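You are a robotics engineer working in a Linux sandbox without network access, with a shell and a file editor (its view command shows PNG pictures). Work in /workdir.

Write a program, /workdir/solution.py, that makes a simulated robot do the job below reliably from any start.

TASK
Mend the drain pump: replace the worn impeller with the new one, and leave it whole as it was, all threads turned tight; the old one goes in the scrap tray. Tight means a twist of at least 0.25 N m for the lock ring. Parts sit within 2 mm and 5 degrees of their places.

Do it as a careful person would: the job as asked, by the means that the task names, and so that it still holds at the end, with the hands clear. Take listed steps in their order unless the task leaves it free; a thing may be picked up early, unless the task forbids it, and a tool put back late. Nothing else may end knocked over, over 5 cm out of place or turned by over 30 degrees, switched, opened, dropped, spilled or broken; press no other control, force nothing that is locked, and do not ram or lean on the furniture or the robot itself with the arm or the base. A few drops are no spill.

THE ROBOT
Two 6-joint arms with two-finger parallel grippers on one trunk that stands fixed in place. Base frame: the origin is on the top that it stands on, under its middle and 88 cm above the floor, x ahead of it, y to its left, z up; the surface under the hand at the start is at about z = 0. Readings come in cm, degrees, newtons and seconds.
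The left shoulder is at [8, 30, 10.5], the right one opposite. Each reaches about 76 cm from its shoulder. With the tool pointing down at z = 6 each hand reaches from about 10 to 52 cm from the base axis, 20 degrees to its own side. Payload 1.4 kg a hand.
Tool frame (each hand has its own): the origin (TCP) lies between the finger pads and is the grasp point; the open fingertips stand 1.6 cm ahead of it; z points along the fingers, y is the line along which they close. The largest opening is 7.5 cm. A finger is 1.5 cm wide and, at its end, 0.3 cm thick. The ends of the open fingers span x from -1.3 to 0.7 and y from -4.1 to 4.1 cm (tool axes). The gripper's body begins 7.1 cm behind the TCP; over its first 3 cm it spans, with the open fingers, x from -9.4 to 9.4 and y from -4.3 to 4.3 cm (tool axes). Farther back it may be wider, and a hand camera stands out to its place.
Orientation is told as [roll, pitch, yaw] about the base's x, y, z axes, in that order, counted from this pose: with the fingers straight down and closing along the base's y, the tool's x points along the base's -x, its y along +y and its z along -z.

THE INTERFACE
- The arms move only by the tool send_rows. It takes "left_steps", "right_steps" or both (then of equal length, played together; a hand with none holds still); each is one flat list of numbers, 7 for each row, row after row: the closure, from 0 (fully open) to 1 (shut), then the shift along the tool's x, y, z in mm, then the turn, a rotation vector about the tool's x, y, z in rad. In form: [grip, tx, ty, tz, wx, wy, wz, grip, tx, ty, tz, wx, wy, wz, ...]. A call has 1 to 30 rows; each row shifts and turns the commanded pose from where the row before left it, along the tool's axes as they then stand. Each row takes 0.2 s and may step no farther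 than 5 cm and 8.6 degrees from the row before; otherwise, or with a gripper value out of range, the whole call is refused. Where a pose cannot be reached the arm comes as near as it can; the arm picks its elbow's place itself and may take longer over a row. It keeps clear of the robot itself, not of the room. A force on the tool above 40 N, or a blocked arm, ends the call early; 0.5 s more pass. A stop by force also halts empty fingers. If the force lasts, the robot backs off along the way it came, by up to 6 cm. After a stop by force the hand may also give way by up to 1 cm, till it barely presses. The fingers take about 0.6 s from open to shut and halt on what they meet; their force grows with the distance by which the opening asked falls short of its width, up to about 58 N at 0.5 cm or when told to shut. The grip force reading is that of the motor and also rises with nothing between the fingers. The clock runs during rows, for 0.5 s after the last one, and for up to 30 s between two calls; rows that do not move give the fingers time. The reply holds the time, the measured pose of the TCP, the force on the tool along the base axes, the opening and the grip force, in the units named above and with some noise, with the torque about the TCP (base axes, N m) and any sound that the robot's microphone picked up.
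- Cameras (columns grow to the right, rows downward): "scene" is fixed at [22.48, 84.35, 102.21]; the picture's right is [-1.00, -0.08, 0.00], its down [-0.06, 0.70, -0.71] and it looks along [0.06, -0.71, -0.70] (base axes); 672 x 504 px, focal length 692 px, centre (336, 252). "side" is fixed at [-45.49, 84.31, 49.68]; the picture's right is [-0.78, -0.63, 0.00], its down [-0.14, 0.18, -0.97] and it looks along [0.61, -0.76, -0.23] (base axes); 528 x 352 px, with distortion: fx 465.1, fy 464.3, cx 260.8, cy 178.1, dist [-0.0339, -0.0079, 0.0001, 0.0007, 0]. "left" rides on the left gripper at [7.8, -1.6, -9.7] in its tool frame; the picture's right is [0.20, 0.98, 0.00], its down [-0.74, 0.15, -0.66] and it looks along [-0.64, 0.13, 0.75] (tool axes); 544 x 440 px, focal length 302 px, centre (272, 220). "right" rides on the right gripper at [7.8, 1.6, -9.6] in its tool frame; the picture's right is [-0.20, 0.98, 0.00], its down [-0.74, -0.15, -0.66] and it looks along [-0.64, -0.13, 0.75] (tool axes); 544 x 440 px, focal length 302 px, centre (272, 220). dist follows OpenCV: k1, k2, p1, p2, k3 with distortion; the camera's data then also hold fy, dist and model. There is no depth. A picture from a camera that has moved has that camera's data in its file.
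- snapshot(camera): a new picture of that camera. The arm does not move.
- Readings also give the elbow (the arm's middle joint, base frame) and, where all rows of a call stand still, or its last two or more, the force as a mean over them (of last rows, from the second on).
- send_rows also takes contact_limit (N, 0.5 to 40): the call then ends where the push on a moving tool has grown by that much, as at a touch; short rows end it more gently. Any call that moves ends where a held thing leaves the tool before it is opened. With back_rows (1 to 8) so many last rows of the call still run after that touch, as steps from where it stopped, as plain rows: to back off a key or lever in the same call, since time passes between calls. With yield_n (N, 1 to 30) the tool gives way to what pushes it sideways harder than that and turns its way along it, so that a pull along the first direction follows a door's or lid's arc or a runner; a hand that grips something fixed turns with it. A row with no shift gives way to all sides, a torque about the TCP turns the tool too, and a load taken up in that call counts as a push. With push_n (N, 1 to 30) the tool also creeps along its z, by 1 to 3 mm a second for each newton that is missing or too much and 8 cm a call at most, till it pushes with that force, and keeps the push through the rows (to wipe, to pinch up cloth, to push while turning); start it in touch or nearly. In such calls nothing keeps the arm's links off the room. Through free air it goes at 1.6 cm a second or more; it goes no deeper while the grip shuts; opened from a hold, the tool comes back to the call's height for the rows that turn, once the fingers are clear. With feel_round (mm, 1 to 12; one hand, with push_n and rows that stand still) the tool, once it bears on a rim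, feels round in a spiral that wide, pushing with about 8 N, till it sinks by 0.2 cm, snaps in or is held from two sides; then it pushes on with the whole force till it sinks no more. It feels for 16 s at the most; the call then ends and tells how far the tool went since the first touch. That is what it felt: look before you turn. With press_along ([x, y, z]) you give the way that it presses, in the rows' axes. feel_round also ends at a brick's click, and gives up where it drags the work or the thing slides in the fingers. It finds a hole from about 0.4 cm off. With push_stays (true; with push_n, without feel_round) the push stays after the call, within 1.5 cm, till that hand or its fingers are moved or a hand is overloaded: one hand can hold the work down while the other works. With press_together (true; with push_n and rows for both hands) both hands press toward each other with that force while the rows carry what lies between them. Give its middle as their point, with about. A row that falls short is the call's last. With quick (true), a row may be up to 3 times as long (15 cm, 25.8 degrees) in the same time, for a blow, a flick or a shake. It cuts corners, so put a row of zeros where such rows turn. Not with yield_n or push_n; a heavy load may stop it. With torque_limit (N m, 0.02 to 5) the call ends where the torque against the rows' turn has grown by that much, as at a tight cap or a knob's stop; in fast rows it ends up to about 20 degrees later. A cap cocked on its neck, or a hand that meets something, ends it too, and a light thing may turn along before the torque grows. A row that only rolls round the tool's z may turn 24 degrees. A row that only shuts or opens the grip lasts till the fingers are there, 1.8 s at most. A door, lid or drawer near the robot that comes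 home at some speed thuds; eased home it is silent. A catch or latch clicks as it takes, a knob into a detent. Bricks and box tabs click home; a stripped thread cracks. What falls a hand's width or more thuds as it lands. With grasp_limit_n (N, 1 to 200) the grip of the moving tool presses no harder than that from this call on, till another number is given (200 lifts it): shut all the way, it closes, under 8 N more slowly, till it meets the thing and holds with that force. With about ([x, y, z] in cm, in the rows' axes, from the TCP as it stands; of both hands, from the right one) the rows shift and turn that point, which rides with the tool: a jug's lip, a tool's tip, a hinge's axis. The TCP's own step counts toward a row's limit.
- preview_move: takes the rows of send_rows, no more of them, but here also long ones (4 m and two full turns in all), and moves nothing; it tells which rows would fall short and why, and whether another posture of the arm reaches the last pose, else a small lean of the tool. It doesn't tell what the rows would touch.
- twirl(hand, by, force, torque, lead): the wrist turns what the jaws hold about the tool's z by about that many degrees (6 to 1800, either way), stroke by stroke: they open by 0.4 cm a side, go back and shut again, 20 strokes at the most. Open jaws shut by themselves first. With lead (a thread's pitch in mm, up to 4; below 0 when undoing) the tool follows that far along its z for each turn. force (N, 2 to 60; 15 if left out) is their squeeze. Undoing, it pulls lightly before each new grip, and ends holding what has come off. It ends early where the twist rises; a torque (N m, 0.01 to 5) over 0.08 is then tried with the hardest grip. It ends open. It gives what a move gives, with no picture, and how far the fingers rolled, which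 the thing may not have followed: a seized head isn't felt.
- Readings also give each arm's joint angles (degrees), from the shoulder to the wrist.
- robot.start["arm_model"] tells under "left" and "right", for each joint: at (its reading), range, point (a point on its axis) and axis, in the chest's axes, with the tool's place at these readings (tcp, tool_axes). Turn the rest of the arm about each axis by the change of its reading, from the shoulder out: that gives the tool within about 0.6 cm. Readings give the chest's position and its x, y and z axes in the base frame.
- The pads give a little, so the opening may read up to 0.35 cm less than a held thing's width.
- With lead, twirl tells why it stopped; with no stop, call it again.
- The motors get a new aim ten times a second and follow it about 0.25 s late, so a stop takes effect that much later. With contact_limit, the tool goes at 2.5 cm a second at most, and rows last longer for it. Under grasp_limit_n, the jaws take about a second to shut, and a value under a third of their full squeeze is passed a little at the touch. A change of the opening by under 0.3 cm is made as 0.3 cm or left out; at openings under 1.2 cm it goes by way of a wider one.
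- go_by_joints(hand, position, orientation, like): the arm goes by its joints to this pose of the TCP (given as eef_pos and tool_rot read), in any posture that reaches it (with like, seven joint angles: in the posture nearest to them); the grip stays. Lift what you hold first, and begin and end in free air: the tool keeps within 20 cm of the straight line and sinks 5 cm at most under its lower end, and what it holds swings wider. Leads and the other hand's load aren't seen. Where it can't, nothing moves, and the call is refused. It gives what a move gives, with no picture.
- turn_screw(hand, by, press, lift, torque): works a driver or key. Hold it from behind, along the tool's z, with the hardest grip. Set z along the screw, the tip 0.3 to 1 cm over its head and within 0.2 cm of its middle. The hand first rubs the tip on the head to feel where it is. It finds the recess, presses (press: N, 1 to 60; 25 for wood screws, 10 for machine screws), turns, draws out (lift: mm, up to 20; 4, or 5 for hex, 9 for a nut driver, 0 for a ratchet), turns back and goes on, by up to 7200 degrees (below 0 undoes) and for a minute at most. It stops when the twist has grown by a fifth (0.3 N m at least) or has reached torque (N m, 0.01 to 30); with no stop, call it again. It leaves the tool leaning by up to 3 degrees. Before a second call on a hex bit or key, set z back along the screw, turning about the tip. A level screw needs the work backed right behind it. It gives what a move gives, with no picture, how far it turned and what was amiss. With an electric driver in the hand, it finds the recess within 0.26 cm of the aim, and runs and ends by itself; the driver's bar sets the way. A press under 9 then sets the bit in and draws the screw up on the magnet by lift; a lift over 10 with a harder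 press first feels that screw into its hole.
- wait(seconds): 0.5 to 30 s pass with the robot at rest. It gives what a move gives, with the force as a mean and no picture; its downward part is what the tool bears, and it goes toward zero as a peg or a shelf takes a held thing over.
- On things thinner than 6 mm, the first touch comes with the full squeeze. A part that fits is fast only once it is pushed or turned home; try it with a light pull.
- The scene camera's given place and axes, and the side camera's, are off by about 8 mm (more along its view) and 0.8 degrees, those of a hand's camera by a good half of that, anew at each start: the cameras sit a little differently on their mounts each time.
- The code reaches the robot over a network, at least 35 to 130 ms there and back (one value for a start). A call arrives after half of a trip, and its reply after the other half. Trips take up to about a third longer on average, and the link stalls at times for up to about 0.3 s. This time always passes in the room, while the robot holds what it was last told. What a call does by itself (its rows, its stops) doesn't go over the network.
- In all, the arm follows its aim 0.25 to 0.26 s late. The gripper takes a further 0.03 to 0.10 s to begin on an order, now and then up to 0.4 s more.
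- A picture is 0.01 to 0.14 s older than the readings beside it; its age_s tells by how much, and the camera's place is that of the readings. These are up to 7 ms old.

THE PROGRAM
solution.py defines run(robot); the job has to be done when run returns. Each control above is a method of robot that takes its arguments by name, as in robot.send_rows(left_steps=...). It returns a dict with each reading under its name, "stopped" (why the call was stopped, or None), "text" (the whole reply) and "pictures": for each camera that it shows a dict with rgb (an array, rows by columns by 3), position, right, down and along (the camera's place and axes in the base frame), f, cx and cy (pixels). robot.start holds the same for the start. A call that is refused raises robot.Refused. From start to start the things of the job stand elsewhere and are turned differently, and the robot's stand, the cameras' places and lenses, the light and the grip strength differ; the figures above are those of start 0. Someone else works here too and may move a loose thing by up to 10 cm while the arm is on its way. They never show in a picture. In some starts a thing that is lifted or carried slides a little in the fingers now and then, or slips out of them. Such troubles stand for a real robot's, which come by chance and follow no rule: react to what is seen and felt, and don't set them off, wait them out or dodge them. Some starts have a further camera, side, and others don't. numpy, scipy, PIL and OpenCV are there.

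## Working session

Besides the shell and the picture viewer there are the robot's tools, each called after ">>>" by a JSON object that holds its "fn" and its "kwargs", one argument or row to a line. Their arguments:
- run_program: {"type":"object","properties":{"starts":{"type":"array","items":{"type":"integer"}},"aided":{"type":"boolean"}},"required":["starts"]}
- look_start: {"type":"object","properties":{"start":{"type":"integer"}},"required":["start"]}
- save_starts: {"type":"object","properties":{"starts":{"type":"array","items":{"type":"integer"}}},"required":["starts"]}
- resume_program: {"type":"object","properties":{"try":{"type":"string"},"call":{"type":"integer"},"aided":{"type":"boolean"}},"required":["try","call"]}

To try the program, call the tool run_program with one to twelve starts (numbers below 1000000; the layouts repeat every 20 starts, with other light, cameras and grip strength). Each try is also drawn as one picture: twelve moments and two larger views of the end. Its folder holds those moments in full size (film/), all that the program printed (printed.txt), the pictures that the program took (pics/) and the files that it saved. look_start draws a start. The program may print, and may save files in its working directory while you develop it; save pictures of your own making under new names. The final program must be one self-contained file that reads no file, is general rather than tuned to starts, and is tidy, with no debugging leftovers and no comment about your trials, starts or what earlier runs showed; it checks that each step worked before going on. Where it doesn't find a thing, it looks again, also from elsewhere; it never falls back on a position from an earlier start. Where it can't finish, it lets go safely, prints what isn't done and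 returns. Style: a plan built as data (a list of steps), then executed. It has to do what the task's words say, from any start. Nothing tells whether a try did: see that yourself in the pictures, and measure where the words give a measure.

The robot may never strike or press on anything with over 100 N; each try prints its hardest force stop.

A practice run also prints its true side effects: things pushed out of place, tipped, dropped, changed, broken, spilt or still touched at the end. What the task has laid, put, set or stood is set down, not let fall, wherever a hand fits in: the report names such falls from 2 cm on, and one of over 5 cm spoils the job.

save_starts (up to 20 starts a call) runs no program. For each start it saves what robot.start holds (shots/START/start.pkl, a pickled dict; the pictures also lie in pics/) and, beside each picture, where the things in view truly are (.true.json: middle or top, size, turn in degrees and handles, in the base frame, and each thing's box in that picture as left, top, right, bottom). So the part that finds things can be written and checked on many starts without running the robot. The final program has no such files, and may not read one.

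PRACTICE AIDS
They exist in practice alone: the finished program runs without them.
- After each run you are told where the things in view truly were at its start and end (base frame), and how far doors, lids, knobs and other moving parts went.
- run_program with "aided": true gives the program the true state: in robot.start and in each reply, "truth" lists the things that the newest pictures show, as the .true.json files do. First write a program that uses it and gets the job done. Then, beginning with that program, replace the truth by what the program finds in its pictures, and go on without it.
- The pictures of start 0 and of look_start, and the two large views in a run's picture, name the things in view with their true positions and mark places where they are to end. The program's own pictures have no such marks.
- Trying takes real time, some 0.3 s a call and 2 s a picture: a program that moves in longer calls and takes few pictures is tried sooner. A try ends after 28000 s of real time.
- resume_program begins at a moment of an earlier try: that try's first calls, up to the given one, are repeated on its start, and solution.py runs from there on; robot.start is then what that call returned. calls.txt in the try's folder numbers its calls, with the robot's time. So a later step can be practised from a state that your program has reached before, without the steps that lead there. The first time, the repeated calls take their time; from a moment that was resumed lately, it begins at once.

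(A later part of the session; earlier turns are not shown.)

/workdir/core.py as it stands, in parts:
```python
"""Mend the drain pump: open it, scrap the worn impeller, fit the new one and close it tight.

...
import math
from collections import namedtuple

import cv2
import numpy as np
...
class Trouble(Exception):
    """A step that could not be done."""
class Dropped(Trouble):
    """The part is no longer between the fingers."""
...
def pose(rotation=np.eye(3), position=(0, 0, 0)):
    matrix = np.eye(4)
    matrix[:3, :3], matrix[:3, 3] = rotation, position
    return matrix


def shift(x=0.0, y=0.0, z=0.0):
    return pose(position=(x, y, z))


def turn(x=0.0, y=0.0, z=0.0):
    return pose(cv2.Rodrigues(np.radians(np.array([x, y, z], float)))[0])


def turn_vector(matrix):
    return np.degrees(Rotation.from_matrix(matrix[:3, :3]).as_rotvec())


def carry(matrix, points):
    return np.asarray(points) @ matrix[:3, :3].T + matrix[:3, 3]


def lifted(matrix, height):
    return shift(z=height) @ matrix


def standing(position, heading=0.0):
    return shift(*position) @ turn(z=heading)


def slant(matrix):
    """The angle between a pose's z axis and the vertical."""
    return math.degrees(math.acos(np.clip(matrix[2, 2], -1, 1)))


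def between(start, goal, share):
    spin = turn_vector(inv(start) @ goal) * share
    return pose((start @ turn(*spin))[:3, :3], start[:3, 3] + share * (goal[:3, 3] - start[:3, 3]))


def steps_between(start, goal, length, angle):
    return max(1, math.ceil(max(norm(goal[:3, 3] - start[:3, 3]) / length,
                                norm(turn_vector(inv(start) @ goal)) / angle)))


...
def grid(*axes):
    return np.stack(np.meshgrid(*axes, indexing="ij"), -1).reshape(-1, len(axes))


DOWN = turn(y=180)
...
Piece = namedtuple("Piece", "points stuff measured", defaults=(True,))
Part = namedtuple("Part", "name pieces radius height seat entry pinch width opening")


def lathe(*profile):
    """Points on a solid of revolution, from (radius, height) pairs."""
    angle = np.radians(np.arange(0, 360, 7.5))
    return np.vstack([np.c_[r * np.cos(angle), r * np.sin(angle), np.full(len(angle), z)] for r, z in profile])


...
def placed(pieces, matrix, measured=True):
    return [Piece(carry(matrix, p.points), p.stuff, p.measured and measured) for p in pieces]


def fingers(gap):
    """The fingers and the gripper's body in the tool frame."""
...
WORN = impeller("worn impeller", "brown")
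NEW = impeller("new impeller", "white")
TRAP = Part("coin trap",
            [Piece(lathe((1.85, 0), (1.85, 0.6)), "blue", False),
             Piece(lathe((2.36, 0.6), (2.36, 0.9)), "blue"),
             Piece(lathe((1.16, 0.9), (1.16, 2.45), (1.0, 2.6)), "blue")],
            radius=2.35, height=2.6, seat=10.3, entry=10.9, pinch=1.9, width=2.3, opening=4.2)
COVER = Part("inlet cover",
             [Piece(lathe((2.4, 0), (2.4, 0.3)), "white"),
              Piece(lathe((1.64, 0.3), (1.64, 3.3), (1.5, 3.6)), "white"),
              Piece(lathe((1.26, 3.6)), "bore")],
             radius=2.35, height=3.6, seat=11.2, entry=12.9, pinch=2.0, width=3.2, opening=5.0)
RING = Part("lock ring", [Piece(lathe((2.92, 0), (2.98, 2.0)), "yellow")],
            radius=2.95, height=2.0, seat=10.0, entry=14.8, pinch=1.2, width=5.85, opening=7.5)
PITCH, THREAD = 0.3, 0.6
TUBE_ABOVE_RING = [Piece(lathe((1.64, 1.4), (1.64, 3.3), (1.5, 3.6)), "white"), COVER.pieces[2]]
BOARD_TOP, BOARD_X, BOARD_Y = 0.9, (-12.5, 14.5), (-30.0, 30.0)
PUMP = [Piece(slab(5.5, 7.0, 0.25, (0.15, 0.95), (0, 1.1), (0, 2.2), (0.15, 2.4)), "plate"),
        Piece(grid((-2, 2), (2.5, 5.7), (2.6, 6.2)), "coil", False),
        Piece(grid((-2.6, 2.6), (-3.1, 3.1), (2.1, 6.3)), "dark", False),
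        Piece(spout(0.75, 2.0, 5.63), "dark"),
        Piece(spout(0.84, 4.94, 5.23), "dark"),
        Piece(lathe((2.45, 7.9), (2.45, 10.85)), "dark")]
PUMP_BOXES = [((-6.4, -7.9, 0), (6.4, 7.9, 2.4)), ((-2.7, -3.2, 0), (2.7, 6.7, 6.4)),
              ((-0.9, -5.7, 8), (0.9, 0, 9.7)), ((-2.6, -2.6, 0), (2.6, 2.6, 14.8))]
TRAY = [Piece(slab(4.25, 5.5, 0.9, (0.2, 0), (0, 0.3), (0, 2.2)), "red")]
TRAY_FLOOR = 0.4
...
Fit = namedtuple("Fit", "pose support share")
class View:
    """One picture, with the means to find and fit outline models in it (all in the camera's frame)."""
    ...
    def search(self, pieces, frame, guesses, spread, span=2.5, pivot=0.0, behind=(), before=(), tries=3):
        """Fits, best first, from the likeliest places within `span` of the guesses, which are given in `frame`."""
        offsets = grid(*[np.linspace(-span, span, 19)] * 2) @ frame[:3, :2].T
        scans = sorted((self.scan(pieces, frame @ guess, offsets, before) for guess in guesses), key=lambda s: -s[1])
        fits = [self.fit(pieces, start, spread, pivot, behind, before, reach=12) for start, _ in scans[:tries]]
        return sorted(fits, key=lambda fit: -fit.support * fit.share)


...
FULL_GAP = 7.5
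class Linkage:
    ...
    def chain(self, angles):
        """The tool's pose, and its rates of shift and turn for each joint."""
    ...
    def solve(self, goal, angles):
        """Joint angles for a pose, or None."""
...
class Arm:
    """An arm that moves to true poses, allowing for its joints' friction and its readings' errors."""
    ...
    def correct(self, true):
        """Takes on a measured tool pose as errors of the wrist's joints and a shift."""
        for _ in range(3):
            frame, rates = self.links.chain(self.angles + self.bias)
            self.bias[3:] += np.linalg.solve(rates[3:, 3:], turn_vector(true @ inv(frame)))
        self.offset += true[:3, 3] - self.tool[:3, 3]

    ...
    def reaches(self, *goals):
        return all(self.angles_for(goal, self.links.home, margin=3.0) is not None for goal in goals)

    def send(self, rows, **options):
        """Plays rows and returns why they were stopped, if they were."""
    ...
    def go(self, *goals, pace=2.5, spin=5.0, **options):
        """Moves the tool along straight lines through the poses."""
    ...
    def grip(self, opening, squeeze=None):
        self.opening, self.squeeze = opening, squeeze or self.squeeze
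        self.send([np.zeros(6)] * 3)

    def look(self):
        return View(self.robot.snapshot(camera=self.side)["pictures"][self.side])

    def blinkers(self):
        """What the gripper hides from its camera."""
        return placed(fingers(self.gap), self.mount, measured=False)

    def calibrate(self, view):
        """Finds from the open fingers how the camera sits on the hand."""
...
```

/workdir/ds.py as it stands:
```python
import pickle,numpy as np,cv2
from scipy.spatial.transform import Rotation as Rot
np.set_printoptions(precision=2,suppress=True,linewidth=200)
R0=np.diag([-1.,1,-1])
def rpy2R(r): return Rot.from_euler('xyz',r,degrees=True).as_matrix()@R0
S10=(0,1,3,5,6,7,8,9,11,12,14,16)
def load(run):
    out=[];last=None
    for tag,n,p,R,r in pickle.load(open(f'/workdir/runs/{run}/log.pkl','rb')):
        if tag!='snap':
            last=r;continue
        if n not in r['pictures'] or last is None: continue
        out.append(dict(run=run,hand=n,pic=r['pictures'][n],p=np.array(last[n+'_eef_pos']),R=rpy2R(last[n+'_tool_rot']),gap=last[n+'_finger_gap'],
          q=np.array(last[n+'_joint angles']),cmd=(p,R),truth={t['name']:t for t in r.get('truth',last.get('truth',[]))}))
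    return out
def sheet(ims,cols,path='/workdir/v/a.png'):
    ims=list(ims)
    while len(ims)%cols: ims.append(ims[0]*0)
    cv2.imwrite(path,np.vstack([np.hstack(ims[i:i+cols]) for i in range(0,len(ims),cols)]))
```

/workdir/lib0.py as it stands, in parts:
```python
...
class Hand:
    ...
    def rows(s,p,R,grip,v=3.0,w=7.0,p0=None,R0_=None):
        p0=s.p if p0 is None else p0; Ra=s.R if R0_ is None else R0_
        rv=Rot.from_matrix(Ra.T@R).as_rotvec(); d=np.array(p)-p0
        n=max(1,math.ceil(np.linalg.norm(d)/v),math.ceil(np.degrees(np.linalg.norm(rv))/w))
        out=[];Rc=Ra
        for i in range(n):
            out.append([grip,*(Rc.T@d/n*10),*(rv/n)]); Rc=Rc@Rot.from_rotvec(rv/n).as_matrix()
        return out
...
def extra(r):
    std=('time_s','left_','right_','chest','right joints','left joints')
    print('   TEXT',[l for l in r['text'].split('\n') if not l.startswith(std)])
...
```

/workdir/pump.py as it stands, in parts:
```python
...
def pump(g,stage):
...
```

```bash
cd /workdir; python - <<'E'
s=open('core.py').read()
s=s.replace('''Part = namedtuple("Part", "name pieces radius height seat entry pinch width opening")
''','''

@dataclass(eq=False)
class Part:
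    """A part of the pump. Its frame has the origin in the middle of its foot and z up."""

    name: str
    pieces: list
    radius: float
    height: float
    seat: float  # height of its foot in the whole pump
    entry: float  # height of its foot where, coming down, it first meets the pump
    pinch: float  # height above its foot at which the fingers take it
    width: float  # its width there
    opening: float  # how far the fingers open for it
''').replace("from collections import namedtuple\n","from collections import namedtuple\nfrom dataclasses import dataclass\n")
s+='''

# ---------------------------------------------------------------- the job

PINCH_DEPTH = 0.9
STROKE = (35.0, 145.0)  # headings of the hand, from the pump's x axis, between which the fingers miss the spout


def holding(part, tilt):
    """The tool's pose in the frame of a part that it holds, leaning back by `tilt`."""
    return shift(z=part.pinch) @ turn(y=-tilt) @ DOWN @ shift(z=-PINCH_DEPTH)


def hand_points(gap):
    """Points on the fingers, the gripper, the wrist and the camera, in the tool frame."""
    share = np.linspace(0, 1, 4)[:, None, None]
    points = [(p.points[:4] + share * (p.points[4:] - p.points[:4])).reshape(-1, 3) for p in fingers(gap)[:4]]
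    side = max(4.5, gap / 2 + 2.7)
    for low, high in (((-9.4, -side, -10), (0.8, side, -5.5)), ((-15.5, -3.5, -21), (-1, 3.5, -13)),
                      ((7, -3, -12), (10.5, 3, -8.5))):
        points.append(grid(*[np.linspace(a, b, 7) for a, b in zip(low, high)]))
    return np.vstack(points)


class Job:
    """What is known of the scene, and the steps of the work."""

    def __init__(self, robot):
        self.right, self.left = Arm(robot, "right"), Arm(robot, "left")
        self.pump = self.tray = self.held = self.grasp = None
        self.stack = {part: part.seat for part in (WORN, TRAP, COVER, RING)}
        self.places = {}

    # ---- looking

    def pump_pieces(self):
        if not self.stack:
            return PUMP
        part, height = list(self.stack.items())[-1]
        pieces = PUMP + placed(part.pieces, shift(z=height), measured=part in (TRAP, COVER) or height == RING.seat)
        return pieces + placed(TUBE_ABOVE_RING, shift(z=COVER.seat)) if part is RING else pieces

    def in_hand(self, arm):
        """The gripper and what it holds, as things that hide the view."""
        load = placed(self.held.pieces, arm.mount @ self.grasp, measured=False) if self.held else []
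        return load + arm.blinkers()

    def survey(self, arm, heading, tilt=22.0, height=22.0):
        """A picture of the table in the direction `heading` from the arm's base."""
        arm.opening = FULL_GAP
        self.travel(arm, standing((*arm.base, height), heading) @ shift(x=22) @ turn(y=-tilt) @ DOWN)
        view = arm.look()
        if not arm.calibrated:
            arm.calibrate(view)
        return view

    def sight_pump(self, arm, view=None):
        """Measures from the pump's outline where the hand truly is."""
        view, pieces, before = view or arm.look(), self.pump_pieces(), self.in_hand(arm)
        fit = Fit(None, 0, 0)
        if arm.bias.any():
            fit = view.fit(pieces, arm.eye @ self.pump, [0.4, 0.4, 0.4, 0.7, 0.7, 0.7], pivot=11, before=before)
        if fit.share < 0.65:
            fit = max(fit, *view.search(pieces, arm.eye, [self.pump], [1, 1, 1, 3, 3, 3], span=3.0, pivot=11,
                                        before=before), key=lambda f: f.support)
        if fit.share < 0.4 or fit.support < 80:
            raise Trouble("the pump is not where it was")
        arm.correct(self.pump @ inv(fit.pose) @ arm.mount)
        return view

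    def sight_load(self, arm, view):
        """Measures how the held part sits between the fingers."""
        fit = view.fit(self.held.pieces, arm.mount @ self.grasp, [0.2, 0.03, 0.2, 0.7, 1.5, 0.01],
                       pivot=self.held.pinch, before=arm.blinkers())
        if fit.share > 0.4:
            self.grasp = inv(arm.mount) @ fit.pose
        return fit

    def sight_seated(self, arm, part, view):
        """The pose of a part that is on the pump."""
        pieces, before = part.pieces, arm.blinkers()
        if part in (WORN, NEW):
            pieces = pieces[2:]
        if part is RING:
            before = placed(TUBE_ABOVE_RING, arm.eye @ lifted(self.pump, COVER.seat), measured=False) + before
        fits = [view.fit(pieces, arm.eye @ lifted(self.pump, height), [0.07, 0.07, 0.5, 2, 2, 0.01],
                         pivot=part.height / 2, before=before)
                for height in np.arange(part.seat, part.seat + 2.2, 0.5)]
        fit = max(fits, key=lambda f: f.support)
        return inv(arm.eye) @ fit.pose if fit.share > 0.4 else None

    def sight_loose(self, arm, part, view, guesses):
        """The pose of a part that stands near one of the guesses, or None."""
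        fit = view.search(part.pieces, arm.eye, guesses, [1, 1, 0.4, 1.5, 1.5, 0.01], pivot=part.pinch,
                          before=arm.blinkers())[0]
        place = inv(arm.eye) @ fit.pose
        return place if fit.share > 0.5 and fit.support > 14 and abs(place[2, 3] - guesses[0][2, 3]) < 2 else None

    def board_grid(self):
        spots = grid(np.arange(BOARD_X[0] + 1, BOARD_X[1] + 2, 5), np.arange(BOARD_Y[0], BOARD_Y[1] + 1, 5))
        return [self.pump @ shift(x, y, BOARD_TOP) for x, y in spots]

    def find_pump(self):
        arm = self.right
        top = placed(RING.pieces, shift(z=RING.seat)) + placed(TUBE_ABOVE_RING, shift(z=COVER.seat))
        spots = [shift(x, y) for x, y in grid(np.arange(17, 48, 5), np.arange(-30, 16, 5))]
        for heading in (48, 25, 65):
            view = self.survey(arm, heading)
            fit = view.search(top, arm.eye, spots, [2, 2, 1, 3, 3, 0.01], pivot=12, before=arm.blinkers())[0]
            x, y, _ = carry(inv(arm.eye) @ fit.pose, [0, 0, 12])
            turns = [standing((x, y, 0), yaw) for yaw in range(0, 360, 10)]
            fit = view.search(self.pump_pieces(), arm.eye, turns, [1.5, 1.5, 1.5, 4, 4, 6], span=1.5, pivot=8,
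                              before=arm.blinkers(), tries=5)[0]
            if arm.calibrated and fit.share > 0.55 and fit.support > 120:
                seen = inv(arm.eye) @ fit.pose
                x, y, _ = carry(seen, [0, 0, 12])
                self.pump = standing((x, y, 0), math.degrees(math.atan2(seen[1, 0], seen[0, 0])))
                arm.correct(self.pump @ inv(fit.pose) @ arm.mount)
                return
        raise Trouble("the pump was not found")

    def find_tray(self):
        arm = self.right
        first = 10 if self.tray is None else arm.heading(self.tray[:3, 3])
        for heading in (first, 25, -10, 50):
            view = self.survey(arm, heading, tilt=15, height=20)
            guesses = [spot @ turn(z=yaw) for spot in self.board_grid() for yaw in (-60, -30, 0, 30, 60, 90)]
            fit = view.search(TRAY, arm.eye, guesses, [2, 2, 0.3, 0.7, 0.7, 15], before=arm.blinkers())[0]
            if fit.share > 0.55 and fit.support > 50:
                self.tray = inv(arm.eye) @ fit.pose
                return
        raise Trouble("the scrap tray was not found")

    def find_new(self):
        arm = self.left
        for heading in (-40, -20, -55):
            view = self.survey(arm, heading, tilt=15, height=19)
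            if arm.calibrated:
                place = self.sight_loose(arm, NEW, view, self.board_grid())
                if place is not None:
                    self.places[NEW] = place
                    return
        raise Trouble("the new impeller was not found")

    # ---- keeping clear

    def room(self, points, but=None):
        """The least distance from the points to the pump, the tray and the parts that stand about."""
        boxes = [(self.pump, low, high) for low, high in PUMP_BOXES]
        if self.tray is not None and but is not TRAY:
            boxes.append((self.tray, (-4.25, -5.5, 0), (4.25, 5.5, 2.2)))
        boxes += [(place, (-p.radius, -p.radius, 0), (p.radius, p.radius, p.height))
                  for p, place in self.places.items() if p is not but]
        distances = []
        for frame, low, high in boxes:
            local = carry(inv(frame), points)
            distances.append(norm(local - np.clip(local, low, high), axis=1).min())
        return min(distances)

    def travel(self, arm, goal, height=None):
        """Goes up, across and down to a pose."""
        here = arm.tool
        height = max(height or 0, here[2, 3], goal[2, 3])
        up = lifted(here, height - here[2, 3])
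        if not arm.reaches(up):
            up = pose(goal[:3, :3], up[:3, 3])
        stopped = arm.go(up, lifted(goal, height - goal[2, 3]), goal, rest=3)
        self.check_load(arm, stopped)

    def check_load(self, arm, stopped):
        if self.held and (stopped and "left the tool" in stopped or arm.gap < self.held.width - 0.6):
            part, self.held = self.held, None
            raise Dropped(f"the {part.name} slipped from the fingers")

    def parking_spot(self, arm, part, tilt):
        """The free place on the board nearest to the pump where the hand can put a part and take it again."""
        rim, hand = lathe((part.radius, 0.5)), hand_points(part.opening)
        spots = grid(np.arange(BOARD_X[0] + 4, BOARD_X[1] - 5), np.arange(BOARD_Y[0] + 3.5, 0))
        for margin in (2.3, 1.6, 1.0):
            for x, y in sorted(spots, key=norm):
                position = carry(self.pump, [x, y, BOARD_TOP])
                place = standing(position, arm.heading(position))
                tool = place @ holding(part, tilt)
                if (self.room(carry(place, rim)) > margin and self.room(carry(tool, hand)) > margin
                        and arm.reaches(tool)):
                    return place
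        raise Trouble(f"there is no room for the {part.name}")

    # ---- handling

    def over_pump(self, arm, height):
        return standing((*self.pump[:2, 3], height), arm.heading(self.pump[:3, 3]))

    def least_tilt(self, arm, part):
        for tilt in np.arange(10.0, 46.0, 2.5):
            if arm.reaches(self.over_pump(arm, part.entry + 2.2) @ holding(part, tilt)):
                return tilt
        raise Trouble(f"the {arm.side} hand does not reach over the pump")

    def close_on(self, arm, part, hold, locate):
        """Brings the open fingers round a part, looking again at each stage, and takes it."""
        for above in (1.9, 0.6, 0.0, 0.0, 0.0):
            place = locate()
            miss = (inv(place @ hold) @ arm.tool)[:3, 3]
            if np.all(abs(miss) < [0.15, 0.1, 0.15]):
                break
            arm.go(lifted(place @ hold, above), pace=1.0)
        arm.grip(0.0, squeeze=20)
        if abs(arm.gap - part.width) > 0.4:
            raise Trouble(f"the fingers missed the {part.name}")
        self.stack.pop(part, None)
        self.places.pop(part, None)
        self.held, self.grasp = part, inv(arm.tool) @ place
        self.sight_load(arm, arm.look())

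    def let_go(self, arm, rise):
        part, self.held = self.held, None
        arm.grip(part.opening)
        arm.go(lifted(arm.tool, rise), pace=1.5)

    def move_load(self, arm, *places, **options):
        self.check_load(arm, arm.go(*[place @ inv(self.grasp) for place in places], **options))
        return arm.tool @ self.grasp

    def lift_off(self, arm, part):
        """Takes the topmost part from the pump and holds it above it."""
        place, hold = self.over_pump(arm, self.stack[part]), holding(part, self.least_tilt(arm, part))
        arm.opening = part.opening
        self.travel(arm, lifted(place @ hold, part.entry + 2.0 - place[2, 3]), height=18.5)

        def locate():
            self.sight_pump(arm)
            return place

        self.close_on(arm, part, hold, locate)
        self.move_load(arm, self.over_pump(arm, part.entry + 1.5), pace=0.6)

    def set_down(self, arm, place):
        """Carries the held part from over the pump to a place and stands it there."""
        part = self.held
        self.move_load(arm, lifted(place, (arm.tool @ self.grasp)[2, 3] - place[2, 3]), lifted(place, 1.5))
        self.sight_load(arm, arm.look())
        self.move_load(arm, lifted(place, -0.6), pace=0.4)
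        place = standing((arm.tool @ self.grasp)[:3, 3], arm.heading(place[:3, 3]))
        self.let_go(arm, 3.5)
        seen = self.sight_loose(arm, part, arm.look(), [place])
        if seen is None:
            raise Trouble(f"the {part.name} does not stand where it was put")
        self.places[part] = seen

    def pick_up(self, arm, part):
        """Takes a part from the board and holds it high enough to pass over the pump."""
        tilt = self.least_tilt(arm, part)
        hold = holding(part, tilt)

        def locate():
            seen = self.sight_loose(arm, part, arm.look(), [self.places[part]])
            if seen is None:
                raise Trouble(f"the {part.name} is not where it was")
            self.places[part] = standing(seen[:3, 3], arm.heading(seen[:3, 3]))
            return self.places[part]

        position = self.places[part][:3, 3]
        arm.opening = max(part.opening, 4.0)
        self.travel(arm, lifted(standing(position, arm.heading(position)) @ hold, 5.0), height=18.0)
        self.close_on(arm, part, hold, locate)
        here = arm.tool @ self.grasp
        self.move_load(arm, lifted(here, 1.0), pace=0.5, rest=0)
        self.move_load(arm, lifted(here, part.entry + 2.0 - here[2, 3]), rest=0)

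    def lower_onto_pump(self, arm):
        """Centres the held part over the pump by sight, lowers it to its seat and lets go."""
        part = self.held
        seat = part.seat + THREAD * (part is RING)
        for above in (2.0, 1.3, 0.8, 0.5, 0.4, 0.35, 0.3, 0.25):
            self.move_load(arm, self.over_pump(arm, part.entry + above), rest=3)
            self.sight_load(arm, self.sight_pump(arm))
            here = arm.tool @ self.grasp
            if above < 0.8 and norm(here[:2, 3] - self.pump[:2, 3]) < 0.07:
                break
        here = self.move_load(arm, self.over_pump(arm, seat - 0.15), pace=0.25, rest=3)
        self.sight_load(arm, self.sight_pump(arm))
        self.let_go(arm, part.entry + 2.0 - seat)
        self.stack[part] = seat
        seen = self.sight_seated(arm, part, self.sight_pump(arm))
        if seen is None or abs(seen[2, 3] - seat) > 0.15 or slant(seen) > 4:
            raise Trouble(f"the {part.name} did not go home")

    # ---- the lock ring

    def ring_pose(self, heading):
        return self.pump @ shift(z=self.stack[RING]) @ turn(z=heading) @ holding(RING, 0.0)

    def swing(self, start, end, **options):
        """Turns the right hand round the pump's axis."""
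        poses = [self.ring_pose(heading) for heading in np.linspace(start, end, math.ceil(abs(end - start) / 5) + 1)]
        return self.right.go(*poses[1:], spin=6.0, **options)

    def round_ring(self, heading):
        """Brings the open fingers down round the ring."""
        arm = self.right
        arm.opening = FULL_GAP
        hover = self.over_pump(arm, RING.entry + 2.0) @ holding(RING, self.least_tilt(arm, RING))
        self.travel(arm, hover, height=18.5)
        self.sight_pump(arm)
        start = arm.heading(self.pump[:3, 3]) - math.degrees(math.atan2(self.pump[1, 0], self.pump[0, 0]))
        arm.go(self.over_pump(arm, self.stack[RING] + 2.5) @ holding(RING, 8.0), pace=1.5)
        self.sight_pump(arm)
        arm.go(self.ring_pose(start), pace=1.0)
        self.sight_pump(arm)
        if abs(heading - start) > 1:
            self.swing(start, heading)

    def ring_height(self):
        seen = self.sight_seated(self.right, RING, self.sight_pump(self.right))
        if seen is None:
            raise Trouble("the lock ring is not on the pump")
        return seen[2, 3]

    def stroke(self, start, end, **options):
        """Grips the ring, turns it and opens again."""
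        arm = self.right
        arm.go(self.ring_pose(start))
        arm.grip(0.0, squeeze=35)
        if abs(arm.gap - RING.width) > 0.4:
            raise Trouble("the fingers missed the lock ring")
        stopped = self.swing(start, end, **options)
        arm.grip(FULL_GAP)
        return stopped

    def undo_ring(self):
        start, end = STROKE
        self.round_ring(start)
        self.ring_height()
        for count in range(1, 12):
            self.stroke(start, end)
            self.stack[RING] = min(self.stack[RING] + PITCH * (end - start) / 360, RING.seat + THREAD)
            self.swing(end, start)
            if self.ring_height() > RING.seat + THREAD - 0.1 and count * (end - start) / 360 * PITCH > THREAD:
                return
        raise Trouble("the lock ring does not come loose")

    def tighten_ring(self):
        end, start = STROKE
        self.round_ring(start)
        for count in range(1, 12):
            self.ring_height()
            if self.stroke(start, end, torque_limit=0.5):
                return
            self.stack[RING] = max(self.stack[RING] - PITCH * (start - end) / 360, RING.seat)
            self.swing(end, start)
        raise Trouble("the lock ring does not get tight")

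    # ---- the steps

    def set_aside(self, part):
        arm = self.right
        place = self.parking_spot(arm, part, self.least_tilt(arm, part))
        self.lift_off(arm, part)
        self.set_down(arm, place)

    def scrap(self, part):
        arm = self.right
        self.find_tray()
        self.lift_off(arm, part)
        position = carry(self.tray, [0, 0, TRAY_FLOOR])
        self.set_down(arm, standing(position, arm.heading(position)))

    def put_on(self, part):
        arm = self.left if part is NEW else self.right
        if part is NEW:
            self.find_new()
            self.sight_pump(arm, self.survey(arm, arm.heading(self.pump[:3, 3]), tilt=28))
            self.find_new()
        self.pick_up(arm, part)
        self.lower_onto_pump(arm)
        if part is NEW:
            self.survey(arm, -20, tilt=15, height=19)

    def clear_hands(self):
        self.survey(self.right, 25)


PLAN = [
    ("find the pump", Job.find_pump),
    ("find the scrap tray", Job.find_tray),
    ("find the new impeller", Job.find_new),
    ("undo the lock ring", Job.undo_ring),
    ("set the lock ring aside", Job.set_aside, RING),
    ("set the inlet cover aside", Job.set_aside, COVER),
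    ("set the coin trap aside", Job.set_aside, TRAP),
    ("put the worn impeller in the scrap tray", Job.scrap, WORN),
    ("fit the new impeller", Job.put_on, NEW),
    ("fit the coin trap", Job.put_on, TRAP),
    ("fit the inlet cover", Job.put_on, COVER),
    ("put the lock ring on", Job.put_on, RING),
    ("turn the lock ring tight", Job.tighten_ring),
    ("clear the hands", Job.clear_hands),
]
'''
open('core.py','w').write(s)
E
cat > dev.py <<'E'
import sys,json,pickle,time,os,traceback,importlib.util,numpy as np,cv2
sys.path.insert(0,'/workdir')
import core as c
np.set_printoptions(precision=2,suppress=True,linewidth=250)
CFG=json.load(open('/workdir/devcfg.json'))
OUT=open('log.txt','w')
def log(*a): print(*a,file=OUT,flush=True)
SHORT={'lock ring':'R','inlet cover':'C','coin trap':'T','worn impeller':'W','new impeller':'N','drain pump':'P','scrap tray':'S'}
STD=('time_s','left_','right_','chest','right joints','left joints')
class Proxy:
    def __init__(s,r): s.r=r;s.start=r.start;s.Refused=r.Refused;s.n=CFG.get('call',0);s.prev={};s.job=None;s.snaps=[]
    def __getattr__(s,name):
        def f(**kw):
            r=getattr(s.r,name)(**kw);s.n+=1
            T={SHORT[t['name']]:(tuple(t['centre']),t['yaw'],t['tilt']) for t in r.get('truth',[]) if t['name'] in SHORT}
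            ch=' '.join(f"{k}{list(v[0])}y{v[1]:.0f}t{v[2]}" for k,v in T.items() if s.prev.get(k)!=v);s.prev.update(T)
            if name=='snapshot':
                log(f"#{s.n} snap {kw['camera']} {ch}");return r
            h='left' if 'left_steps' in kw else 'right';st=kw.get(h+'_steps',[0])
            ex=[l for l in r['text'].split('\n') if l and not l.startswith(STD)] if r['stopped'] or 'reach' in r['text'] or 'sound' in r['text'] or 'hear' in r['text'] else ''
            fr=[f.name for f in traceback.extract_stack() if f.filename.endswith('core.py')]
            log(f"#{s.n} t{r['time_s']:.0f} {h[0]} {'/'.join(fr[-5:-2]) if fr[-2:]!=['grip','send'] else 'grip'} n{len(st)//7} p{r[h+'_eef_pos']} F{r[h+'_ft_force']} T{r[h+'_torque']} g{r[h+'_finger_gap']}/{r[h+'_gripper_force']} {ch} {ex or ''}")
            return r
        return f
NF=[0]
ofit=c.View.fit
def fit(self,pieces,guess,spread,pivot=0.0,behind=(),before=(),reach=10,**kw):
    f=ofit(self,pieces,guess,spread,pivot,behind,before,reach,**kw)
    self.__dict__.setdefault('fits',[]).append((pieces,guess,spread,pivot,behind,before,reach,f));return f
c.View.fit=fit
VIEWS=[]
olook=c.Arm.look
def look(self,*a,**k):
    v=olook(self,*a,**k);VIEWS.append((self.robot.n,v,self.mount.copy(),self.tool,self.gap,self.side,dict(self.robot.prev)));flush(2);return v
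c.Arm.look=look
def flush(keep=0):
    os.makedirs('fits',exist_ok=True)
    while len(VIEWS)>keep:
        n,v,mount,tool,gap,side,truth=VIEWS.pop(0)
        pickle.dump(dict(n=n,fits=v.__dict__.get('fits',[]),mount=mount,tool=tool,gap=gap,side=side,truth=truth,rgb=(v.rgb*255+.5).astype(np.uint8),focal=v.focal,centre=v.centre,camera=v.camera),open(f'fits/{n:03d}.pkl','wb'))
def P(T): return 'None' if T is None else f"{T[:3,3]} ax{np.degrees(T[:2,2]).round(1)}"
def wrap(name,fn):
    if not hasattr(c.Job,name): return
    o=getattr(c.Job,name)
    def w(self,*a,**k):
        r=o(self,*a,**k)
        try: log('      ',name,fn(self,r,*a))
        except Exception as e: log('      ',name,'logerr',e)
        return r
    setattr(c.Job,name,w)
def lastfit(v):
    f=max((x[-1] for x in v.fits[-3:]),key=lambda f:f.support) if 0 else v.fits[-1][-1];return f"sup{f.support:.0f} sh{f.share:.2f}"
rel=lambda j,T: None if T is None else c.shift(-j.pump[0,3],-j.pump[1,3])@T
wrap('sight_pump',lambda j,r,arm,*a: f"{lastfit(r)} off{arm.offset} bias{arm.bias[3:]} tcp{rel(j,arm.tool)[:3,3]}")
wrap('sight_load',lambda j,r,arm,*a: f"sup{r.support:.0f} sh{r.share:.2f} grasp{j.grasp[:3,3]} pitch{np.degrees(np.arcsin(j.grasp[0,2])):.1f} at{P(rel(j,arm.tool@j.grasp))}")
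wrap('sight_seated',lambda j,r,*a: P(rel(j,r)))
wrap('sight_loose',lambda j,r,arm,part,v,*a: f"{part.name} {P(r)} {lastfit(v)}")
wrap('find_tray',lambda j,r,*a: P(j.tray))
wrap('least_tilt',lambda j,r,*a: r) if 0 else None
PARTS={p.name:p for p in(c.WORN,c.NEW,c.TRAP,c.COVER,c.RING)}
class Pk(pickle.Pickler):
    def persistent_id(s,o): return o.name if isinstance(o,c.Part) else 'robot' if isinstance(o,Proxy) else None
def run(robot):
    px=Proxy(robot);first=0
    if CFG.get('ckpt'):
        class Un(pickle.Unpickler):
            def persistent_load(s,k): return px if k=='robot' else PARTS[k]
        first,job=Un(open('/workdir/runs/'+CFG['ckpt'],'rb')).load()
    else: job=c.Job(px)
    t0=time.time();plan=c.PLAN
    try:
        if CFG.get('script'):
            exec(open('/workdir/'+CFG['script']).read(),dict(globals(),job=job,px=px));plan=[]
        for k,(name,step,*args) in list(enumerate(plan))[first:CFG.get('stop',99)]:
            Pk(open(f'ck{k:02d}_{px.n}.pkl','wb')).dump((k,job));log('==',k,name,f'{time.time()-t0:.0f}s')
            (job.attempt(getattr(c.Job,step.__name__),*args) if hasattr(job,'attempt') else step(job,*args))
        print('done',px.n,f'{time.time()-t0:.0f}s')
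    except Exception as e:
        log(traceback.format_exc());print('FAILED',px.n,repr(e))
    flush()
E
echo '{}' > devcfg.json; cat > solution.py <<'E'
import sys;sys.path.insert(0,'/workdir')
for m in('dev','core'): sys.modules.pop(m,None)
from dev import run
E
cat > t7.py <<'E'
import core as c,pickle,numpy as np,time
from ds import *
class R:pass
for si,s in enumerate(S10):
    D=load(f'010_start{s}');r=R();r.start=pickle.load(open(f'shots/{s}/start.pkl','rb'));j=c.Job(r)
    def use(arm,i):
        d=D[i];arm.angles=arm.links.solve(c.pose(d['R'],d['p']),arm.links.home);v=c.View(d['pic']);arm.calibrate(v) if not arm.calibrated else 0;return v
    t=time.time();o=[]
    for i,f,arm in((1,j.find_pump,j.right),(0,j.find_tray,j.right),(12,j.find_new,j.left)):
        j.survey=lambda *a,**k:use(arm,i)
        try:f()
        except c.Trouble as e:o.append(str(e))
        o.append(round(time.time()-t,1))
    print(s,j.pump[:2,3],np.degrees(j.pump[1,0]).round(1),j.tray is not None and (np.linalg.inv(j.pump)@j.tray)[:3,3],[p[:3,3] for p in j.places.values()],D[12]['truth'].get('new impeller',{}).get('centre'),o)
E
python t7.py
```

```text
0 [32.48 -8.33] -0.9 [  7.01 -20.18   0.73] [array([31.41, 12.1 ,  0.72])] [31.5, 12.6, 2.7] [0.5, 1.1, 1.2]
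1 [32.07 -8.67] 0.8 [  6.72 -20.17   0.72] [array([34.94,  8.54,  0.54])] [34.3, 9.6, 2.7] [0.5, 1.1, 1.2]
3 [31.85 -5.36] -2.6 [  7.15 -20.31   0.66] [array([30.05, 12.3 ,  0.99])] [30.3, 11.4, 2.7] [0.5, 1.1, 1.2]
5 [32.56 -4.68] 2.6 [  6.43 -20.19   0.57] [] [26.2, 22.1, 2.7] [0.5, 1.2, 'the new impeller was not found', 1.5]
6 [32.45 -9.58] 0.1 [  6.97 -20.19   0.7 ] [array([30.66,  5.76,  0.87])] [30.4, 4.6, 2.7] [0.5, 1.3, 1.4]
7 [32.07 -4.47] -2.4 [  7.32 -20.41   0.58] [array([33.17, 18.06,  0.72])] [33.0, 18.1, 2.7] [0.6, 1.3, 1.4]
8 [27.31 -4.45] -0.7 [  6.93 -20.17   0.56] [array([34.09, 20.74,  0.66])] [33.1, 21.6, 2.7] [0.6, 1.3, 1.4]
9 [26.83 -3.91] 1.2 [  6.11 -20.19   0.71] [array([26.84, 15.  ,  0.75])] [26.8, 16.1, 2.7] [0.5, 1.2, 1.3]
11 [27.15 -3.38] 2.0 [  6.51 -20.19   0.6 ] [array([28.65, 17.93,  0.61])] [27.9, 18.8, 2.7] [0.5, 1.1, 1.2]
12 [32.51 -5.3 ] 0.3 [  6.86 -20.12   0.63] [array([32.54,  9.64,  0.77])] [32.2, 9.6, 2.7] [0.5, 1.2, 1.3]
14 [32.34 -4.19] -0.5 [  6.93 -20.21   0.61] [] [26.9, 18.0, 2.7] [0.5, 1.1, 'the new impeller was not found', 1.3]
16 [32.47 -5.21] -0.3 [  6.89 -20.21   0.55] [array([35.33, 13.29,  0.53])] [34.6, 13.4, 2.7] [0.5, 1.1, 1.2]
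```

>>> {"fn": "run_program", "kwargs": {
  "starts": [3],
  "aided": true
}}

```text
start 3: the program ran to its end; ended at 195 s after 82 calls; force stops 0; side effects: none; picture: runs/012_start3/film.png
truly, at the start (base frame, cm): coin trap middle [32.0, -5.0, 11.6], turned -90.0 degrees; inlet cover middle [32.0, -5.0, 13.0], turned -90.0 degrees; new impeller middle [30.3, 11.4, 2.7], turned -39.0 degrees; lock ring middle [32.0, -5.0, 11.0], turned -90.0 degrees; scrap top [39.0, -25.0, 1.3], turned -90.0 degrees; scrap tray middle [39.0, -25.0, 2.0], turned -90.0 degrees; wringer crank middle [34.5, 47.0, 14.5], turned to 0.0 degrees (shut 0.0, open 360.0); scrubbing brush middle [55.0, -35.0, 2.0], turned -165.0 degrees; wringer top roller middle [33.0, 47.0, 19.9], turned to -0.0 degrees (shut 0.0, open 360.0); crank washer crank middle [25.0, -41.0, 21.9], turned to -0.0 degrees (shut 0.0, open 360.0); drain pump middle [32.0, -5.0, 5.9], turned -90.0 degrees; pump board middle [33.0, -5.0, 1.0], turned -90.0 degrees; soap bar middle [58.0, -49.0, 1.7], turned -110.0 degrees; pump leaflet middle [57.0, -5.0, 14.3], turned -90.0 degrees; drawer unit top drawer middle [46.2, -47.0, -14.3], slid to 0.0 (shut 0.0, open 42.0); crank washer middle [25.0, -62.2, 12.0], turned 90.0 degrees
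truly, at the end (base frame, cm): coin trap middle [32.0, -5.0, 11.6], turned -90.0 degrees; inlet cover middle [32.0, -5.0, 13.0], turned -90.0 degrees; new impeller middle [30.3, 11.4, 2.7], turned -39.0 degrees; lock ring middle [32.0, -5.0, 11.6], turned 39.0 degrees; scrap top [39.0, -25.0, 1.3], turned -90.0 degrees; drain pump middle [32.0, -5.0, 5.9], turned -90.0 degrees; pump board middle [33.0, -5.0, 1.0], turned -90.0 degrees; pump leaflet middle [57.0, -5.0, 14.3], turned -90.0 degrees; scrap tray middle [39.0, -25.0, 2.0], turned -90.0 degrees; wringer top roller middle [33.0, 47.0, 19.9], turned to -0.0 degrees (shut 0.0, open 360.0); wringer crank middle [34.5, 47.0, 14.5], turned to 0.0 degrees (shut 0.0, open 360.0); crank washer crank middle [25.0, -41.0, 21.9], turned to -0.0 degrees (shut 0.0, open 360.0); scrubbing brush middle [55.0, -35.0, 2.0], turned -165.0 degrees
truly, parts that move: wringer crank turns from 0 (shut) to 360 (open) degrees: 0 at the start, 0 to 0 on the way, 0 at the end; wringer top roller turns from 0 (shut) to 360 (open) degrees: -0 at the start, -0 to -0 on the way, -0 at the end; crank washer crank turns from 0 (shut) to 360 (open) degrees: -0 at the start, -0 to -0 on the way, -0 at the end; drawer unit top drawer slides from 0 (shut) to 420 (open) mm: 0 at the start, 0 to 0 on the way, 0 at the end
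FAILED 82 Trouble('the lock ring does not come loose')
```

```bash
cd /workdir; cut -c1-190 runs/012_start3/log.txt | sed -n '1,48p;75,100p'; ls runs/012_start3
```

```text
== 0 find the pump 0s
#1 t6 r survey/travel/go n25 p[20.56, -13.63, 21.98] F[2.4, 0.9, 1.4] T[0.02, 0.02, 0.08] g7.51/0.0 T[32.0, -5.0, 11.6]y-90t0 C[32.0, -5.0, 13.0]y-90t0 N[30.3, 11.4, 2.7]y-39t0 R[32.0, -5.0,
#2 snap right 
== 1 find the scrap tray 5s
#3 t10 r survey/travel/go n14 p[28.47, -26.03, 19.53] F[1.3, 1.5, 2.4] T[-0.03, 0.08, 0.01] g7.51/0.1  
#4 snap right 
== 2 find the new impeller 9s
#5 t15 l survey/travel/go n22 p[22.65, 16.05, 19.07] F[2.0, -0.7, 1.5] T[-0.05, -0.01, -0.05] g7.51/0.0  
#6 snap left 
       sight_loose new impeller None sup4 sh0.24
#7 t18 l survey/travel/go n10 p[26.79, 22.69, 18.72] F[-0.4, -0.1, 0.9] T[0.04, 0.01, 0.04] g7.51/0.0  
#8 snap left 
       sight_loose new impeller [29.94 12.18  0.72] ax[-0.2  0.3] sup4 sh0.16
== 3 undo the lock ring 16s
#9 t21 r round_ring/travel/go n14 p[31.89, -5.72, 18.28] F[2.3, 2.1, 1.8] T[-0.04, 0.03, -0.05] g7.51/0.0  
#10 snap right 
       sight_pump sup270 sh0.78 off[-1.03  0.5   0.08] bias[-0.73  3.18 -1.2 ] tcp[-0.02 -0.29 18.33]
#11 t23 r undo_ring/round_ring/go n5 p[31.72, -5.63, 14.32] F[-0.4, -0.2, 0.6] T[-0.01, 0.06, 0.05] g7.51/0.0  
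#12 snap right 
       sight_pump sup326 sh0.75 off[-0.94  0.37  0.09] bias[-0.84  2.81 -1.11] tcp[-0.14 -0.21 14.37]
#13 t25 r undo_ring/round_ring/go n5 p[31.87, -5.43, 12.11] F[-2.7, -3.9, -1.5] T[0.07, -0.01, 0.04] g7.51/0.1  
#14 snap right 
       sight_pump sup374 sh0.75 off[-0.88  0.24  0.02] bias[-1.22  2.49 -0.95] tcp[ 0.11  0.05 12.02]
#15 t26 r round_ring/swing/go n5 p[31.93, -5.46, 12.37] F[1.0, 1.6, 0.1] T[-0.02, 0.0, 0.02] g7.51/0.1  
#16 snap right 
       sight_pump sup350 sh0.75 off[-1.13  0.42  0.09] bias[-1.26  2.47 -1.4 ] tcp[-0.07  0.16 12.31]
       sight_seated [0.02 0.   9.97] ax[0.4 0.5]
#17 t28 r undo_ring/stroke/go n3 p[32.13, -5.77, 12.16] F[-1.0, 0.0, 1.3] T[-0.03, 0.06, -0.03] g7.51/0.1  
#18 t29 r grip n3 p[31.99, -5.61, 12.11] F[-1.2, 2.6, 2.4] T[-0.11, -0.07, 0.05] g5.78/33.0  
#19 t35 r stroke/swing/go n24 p[31.97, -5.9, 11.9] F[1.4, 1.3, 1.1] T[0.53, -0.35, -0.11] g5.78/33.0 R[32.0, -5.0, 11.1]y19t0 
#20 t36 r grip n3 p[31.96, -5.97, 11.77] F[1.9, 2.2, 1.9] T[0.02, 0.05, -0.03] g7.49/0.0  
#21 t42 r undo_ring/swing/go n25 p[32.14, -5.6, 12.36] F[-0.2, 1.3, 1.8] T[-0.02, -0.03, 0.04] g7.49/0.1  
#22 snap right 
       sight_pump sup283 sh0.76 off[-1.02  0.49  0.  ] bias[-0.98  2.64 -1.43] tcp[ 0.2  -0.04 12.22]
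       sight_seated [0.06 0.02 9.97] ax[-0.1  0.3]
#23 t43 r undo_ring/stroke/go n3 p[31.83, -5.7, 11.97] F[3.5, 3.3, 1.6] T[0.02, 0.05, 0.04] g7.49/0.0  
#24 t45 r grip n3 p[31.75, -5.53, 12.02] F[4.9, 1.8, 1.5] T[0.31, 0.35, -0.05] g5.76/30.8  
#25 t50 r stroke/swing/go n24 p[31.97, -5.96, 11.74] F[2.0, 0.4, -0.6] T[0.51, -0.2, -0.13] g5.76/30.2 R[32.0, -5.0, 11.2]y128t0 
#26 t52 r grip n3 p[32.07, -5.84, 11.77] F[1.8, 2.0, 0.5] T[0.01, -0.02, -0.04] g7.45/0.0  
#27 t57 r undo_ring/swing/go n24 p[32.06, -5.62, 12.47] F[-0.7, 0.2, 0.7] T[-0.01, -0.03, 0.05] g7.45/0.0  
#28 snap right 
       sight_pump sup281 sh0.75 off[-1.02  0.48 -0.02] bias[-1.11  2.71 -1.38] tcp[ 0.16 -0.04 12.3 ]
       sight_seated [ 0.04  0.01 10.08] ax[0.3 0.7]
#29 t58 r undo_ring/stroke/go n3 p[32.01, -5.51, 12.46] F[3.0, 2.7, 0.2] T[0.01, -0.01, 0.03] g7.45/0.1  
#30 t60 r grip n3 p[31.93, -5.42, 12.43] F[4.9, 1.9, 2.1] T[0.25, 0.36, 0.02] g5.8/32.0 R[32.0, -5.0, 11.2]y129t0 
#31 t66 r stroke/swing/go n24 p[31.8, -5.81, 12.2] F[1.9, 1.4, 2.2] T[0.15, 0.04, -0.07] g5.8/31.2 R[32.0, -5.0, 11.3]y-122t0 
#32 t67 r grip n3 p[31.69, -5.79, 11.99] F[2.9, 2.8, 1.7] T[-0.04, 0.03, -0.03] g7.49/0.2  
#33 t72 r undo_ring/swing/go n24 p[32.15, -5.77, 12.48] F[1.8, 2.1, 0.6] T[0.04, 0.02, 0.07] g7.49/0.2  
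       sight_seated [ 0.05  0.01 10.44] ax[-0.1  0.5]
#53 t120 r undo_ring/stroke/go n3 p[31.91, -5.64, 12.44] F[4.0, 2.9, 1.0] T[-0.06, 0.02, 0.03] g7.51/0.0  
#54 t121 r grip n3 p[31.8, -5.45, 12.42] F[3.0, 2.4, 0.8] T[-0.02, 0.05, 0.04] g5.74/31.4 R[32.0, -5.0, 11.5]y-155t0 
#55 t127 r stroke/swing/go n24 p[32.01, -5.88, 12.37] F[2.8, 2.4, 0.8] T[0.02, 0.03, -0.07] g5.74/30.9 R[32.0, -5.0, 11.8]y-45t1 
#56 t128 r grip n3 p[32.01, -5.89, 12.37] F[1.9, 3.1, 0.4] T[-0.01, 0.06, -0.05] g7.51/0.1 R[32.0, -5.0, 11.6]y-42t0 
#57 t134 r undo_ring/swing/go n24 p[32.24, -5.55, 13.02] F[-0.8, 0.2, -0.1] T[0.04, -0.03, 0.03] g7.51/0.0  
#58 snap right 
       sight_pump sup296 sh0.82 off[-1.    0.49 -0.03] bias[-1.03  2.72 -1.39] tcp[ 0.34  0.01 12.85]
       sight_seated [ 0.07  0.01 10.48] ax[-0.3  0.4]
#59 t135 r undo_ring/stroke/go n3 p[32.12, -5.51, 12.91] F[3.9, 2.2, 1.3] T[0.02, 0.05, 0.01] g7.51/0.0  
#60 t137 r grip n3 p[32.02, -5.35, 12.84] F[2.2, 2.1, 0.7] T[0.06, 0.01, 0.02] g5.72/31.6 R[32.0, -5.0, 11.6]y-44t0 
#61 t142 r stroke/swing/go n24 p[31.81, -5.77, 12.48] F[1.6, 1.9, 1.3] T[-0.03, -0.02, -0.04] g5.72/30.9 R[32.0, -5.0, 11.6]y66t0 
#62 t143 r grip n3 p[31.81, -5.73, 12.41] F[2.0, 2.3, 1.8] T[-0.01, 0.04, -0.08] g7.51/0.1  
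#63 t149 r undo_ring/swing/go n24 p[32.33, -5.61, 12.99] F[1.8, 1.6, 1.1] T[0.05, 0.01, 0.05] g7.51/0.1  
#64 snap right 
       sight_pump sup293 sh0.82 off[-0.99  0.53  0.  ] bias[-0.94  2.55 -1.33] tcp[ 0.38  0.   12.87]
       sight_seated [ 0.08  0.02 10.49] ax[0.1 0.8]
#65 t150 r undo_ring/stroke/go n3 p[32.03, -5.55, 12.77] F[2.5, 1.4, 1.6] T[-0.02, 0.05, 0.04] g7.51/0.1  
#66 t152 r grip n3 p[31.93, -5.34, 12.79] F[4.4, 2.8, 2.8] T[-0.05, 0.08, -0.01] g5.8/30.9  
#67 t157 r stroke/swing/go n24 p[31.89, -5.85, 12.44] F[1.5, 2.5, 1.5] T[0.04, -0.02, -0.01] g5.8/31.0 R[32.0, -5.0, 11.6]y176t0 
#68 t159 r grip n3 p[31.93, -5.81, 12.45] F[2.6, 2.2, 2.0] T[0.01, 0.01, 0.0] g7.51/0.1  
#69 t164 r undo_ring/swing/go n24 p[32.36, -5.54, 12.92] F[1.4, 1.8, 1.4] T[0.03, -0.02, 0.06] g7.51/0.0  
#70 snap right 
       sight_pump sup293 sh0.82 off[-0.95  0.53 -0.05] bias[-0.9   2.5  -1.36] tcp[ 0.42  0.08 12.75]
       sight_seated [ 0.08  0.02 10.49] ax[-0.4  0.7]
#71 t165 r undo_ring/stroke/go n3 p[32.02, -5.51, 12.58] F[3.2, 2.8, 1.4] T[0.02, 0.05, 0.05] g7.51/0.0  
calls.txt
ck00_0.pkl
ck01_2.pkl
ck02_4.pkl
ck03_8.pkl
film
film.png
fits
log.txt
pics
printed.txt
solution.py
```

```bash
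cd /workdir; cat > x1.py <<'E'
rng=np.random.default_rng(1);arm=job.right;L=[]
job.travel(arm,c.standing((*arm.base,19),25)@c.shift(x=33)@c.turn(y=-17)@c.DOWN);q0=arm.angles.copy()
for k in range(120):
    q=arm.angles.copy();size=rng.choice([.25,.5,1.2]);d=rng.normal(0,size,6)-.3*(q-q0)
    f=rng.uniform(.5,1.1);style=k%3;old=c.DEAD_BANDS.copy();rows=[];lead=np.sign(d)*old*f
    seq=[[1.],[.7,.85,.95,1.],[1,1,1,0]][style]
    for s in seq:
        T=arm.links.chain(q+(d+lead)*s if s else q+d)[0];ch=np.linalg.inv(arm.command)@T;n=c.steps_between(arm.command,T,4.5,8);st=arm.command
        for i in range(n):
            fr=c.between(st,T,(i+1)/n);ch=np.linalg.inv(arm.command)@fr;arm.command=fr;rows.append(np.r_[10*ch[:3,3],np.radians(c.turn_vector(ch))])
    arm.send(rows+[np.zeros(6)]*(1 if style==2 else 2));L.append((style,d,lead,arm.angles-q))
pickle.dump(L,open('log.pkl','wb'))
E
echo '{"script":"x1.py"}' > devcfg.json
```

```text
(no output)
```

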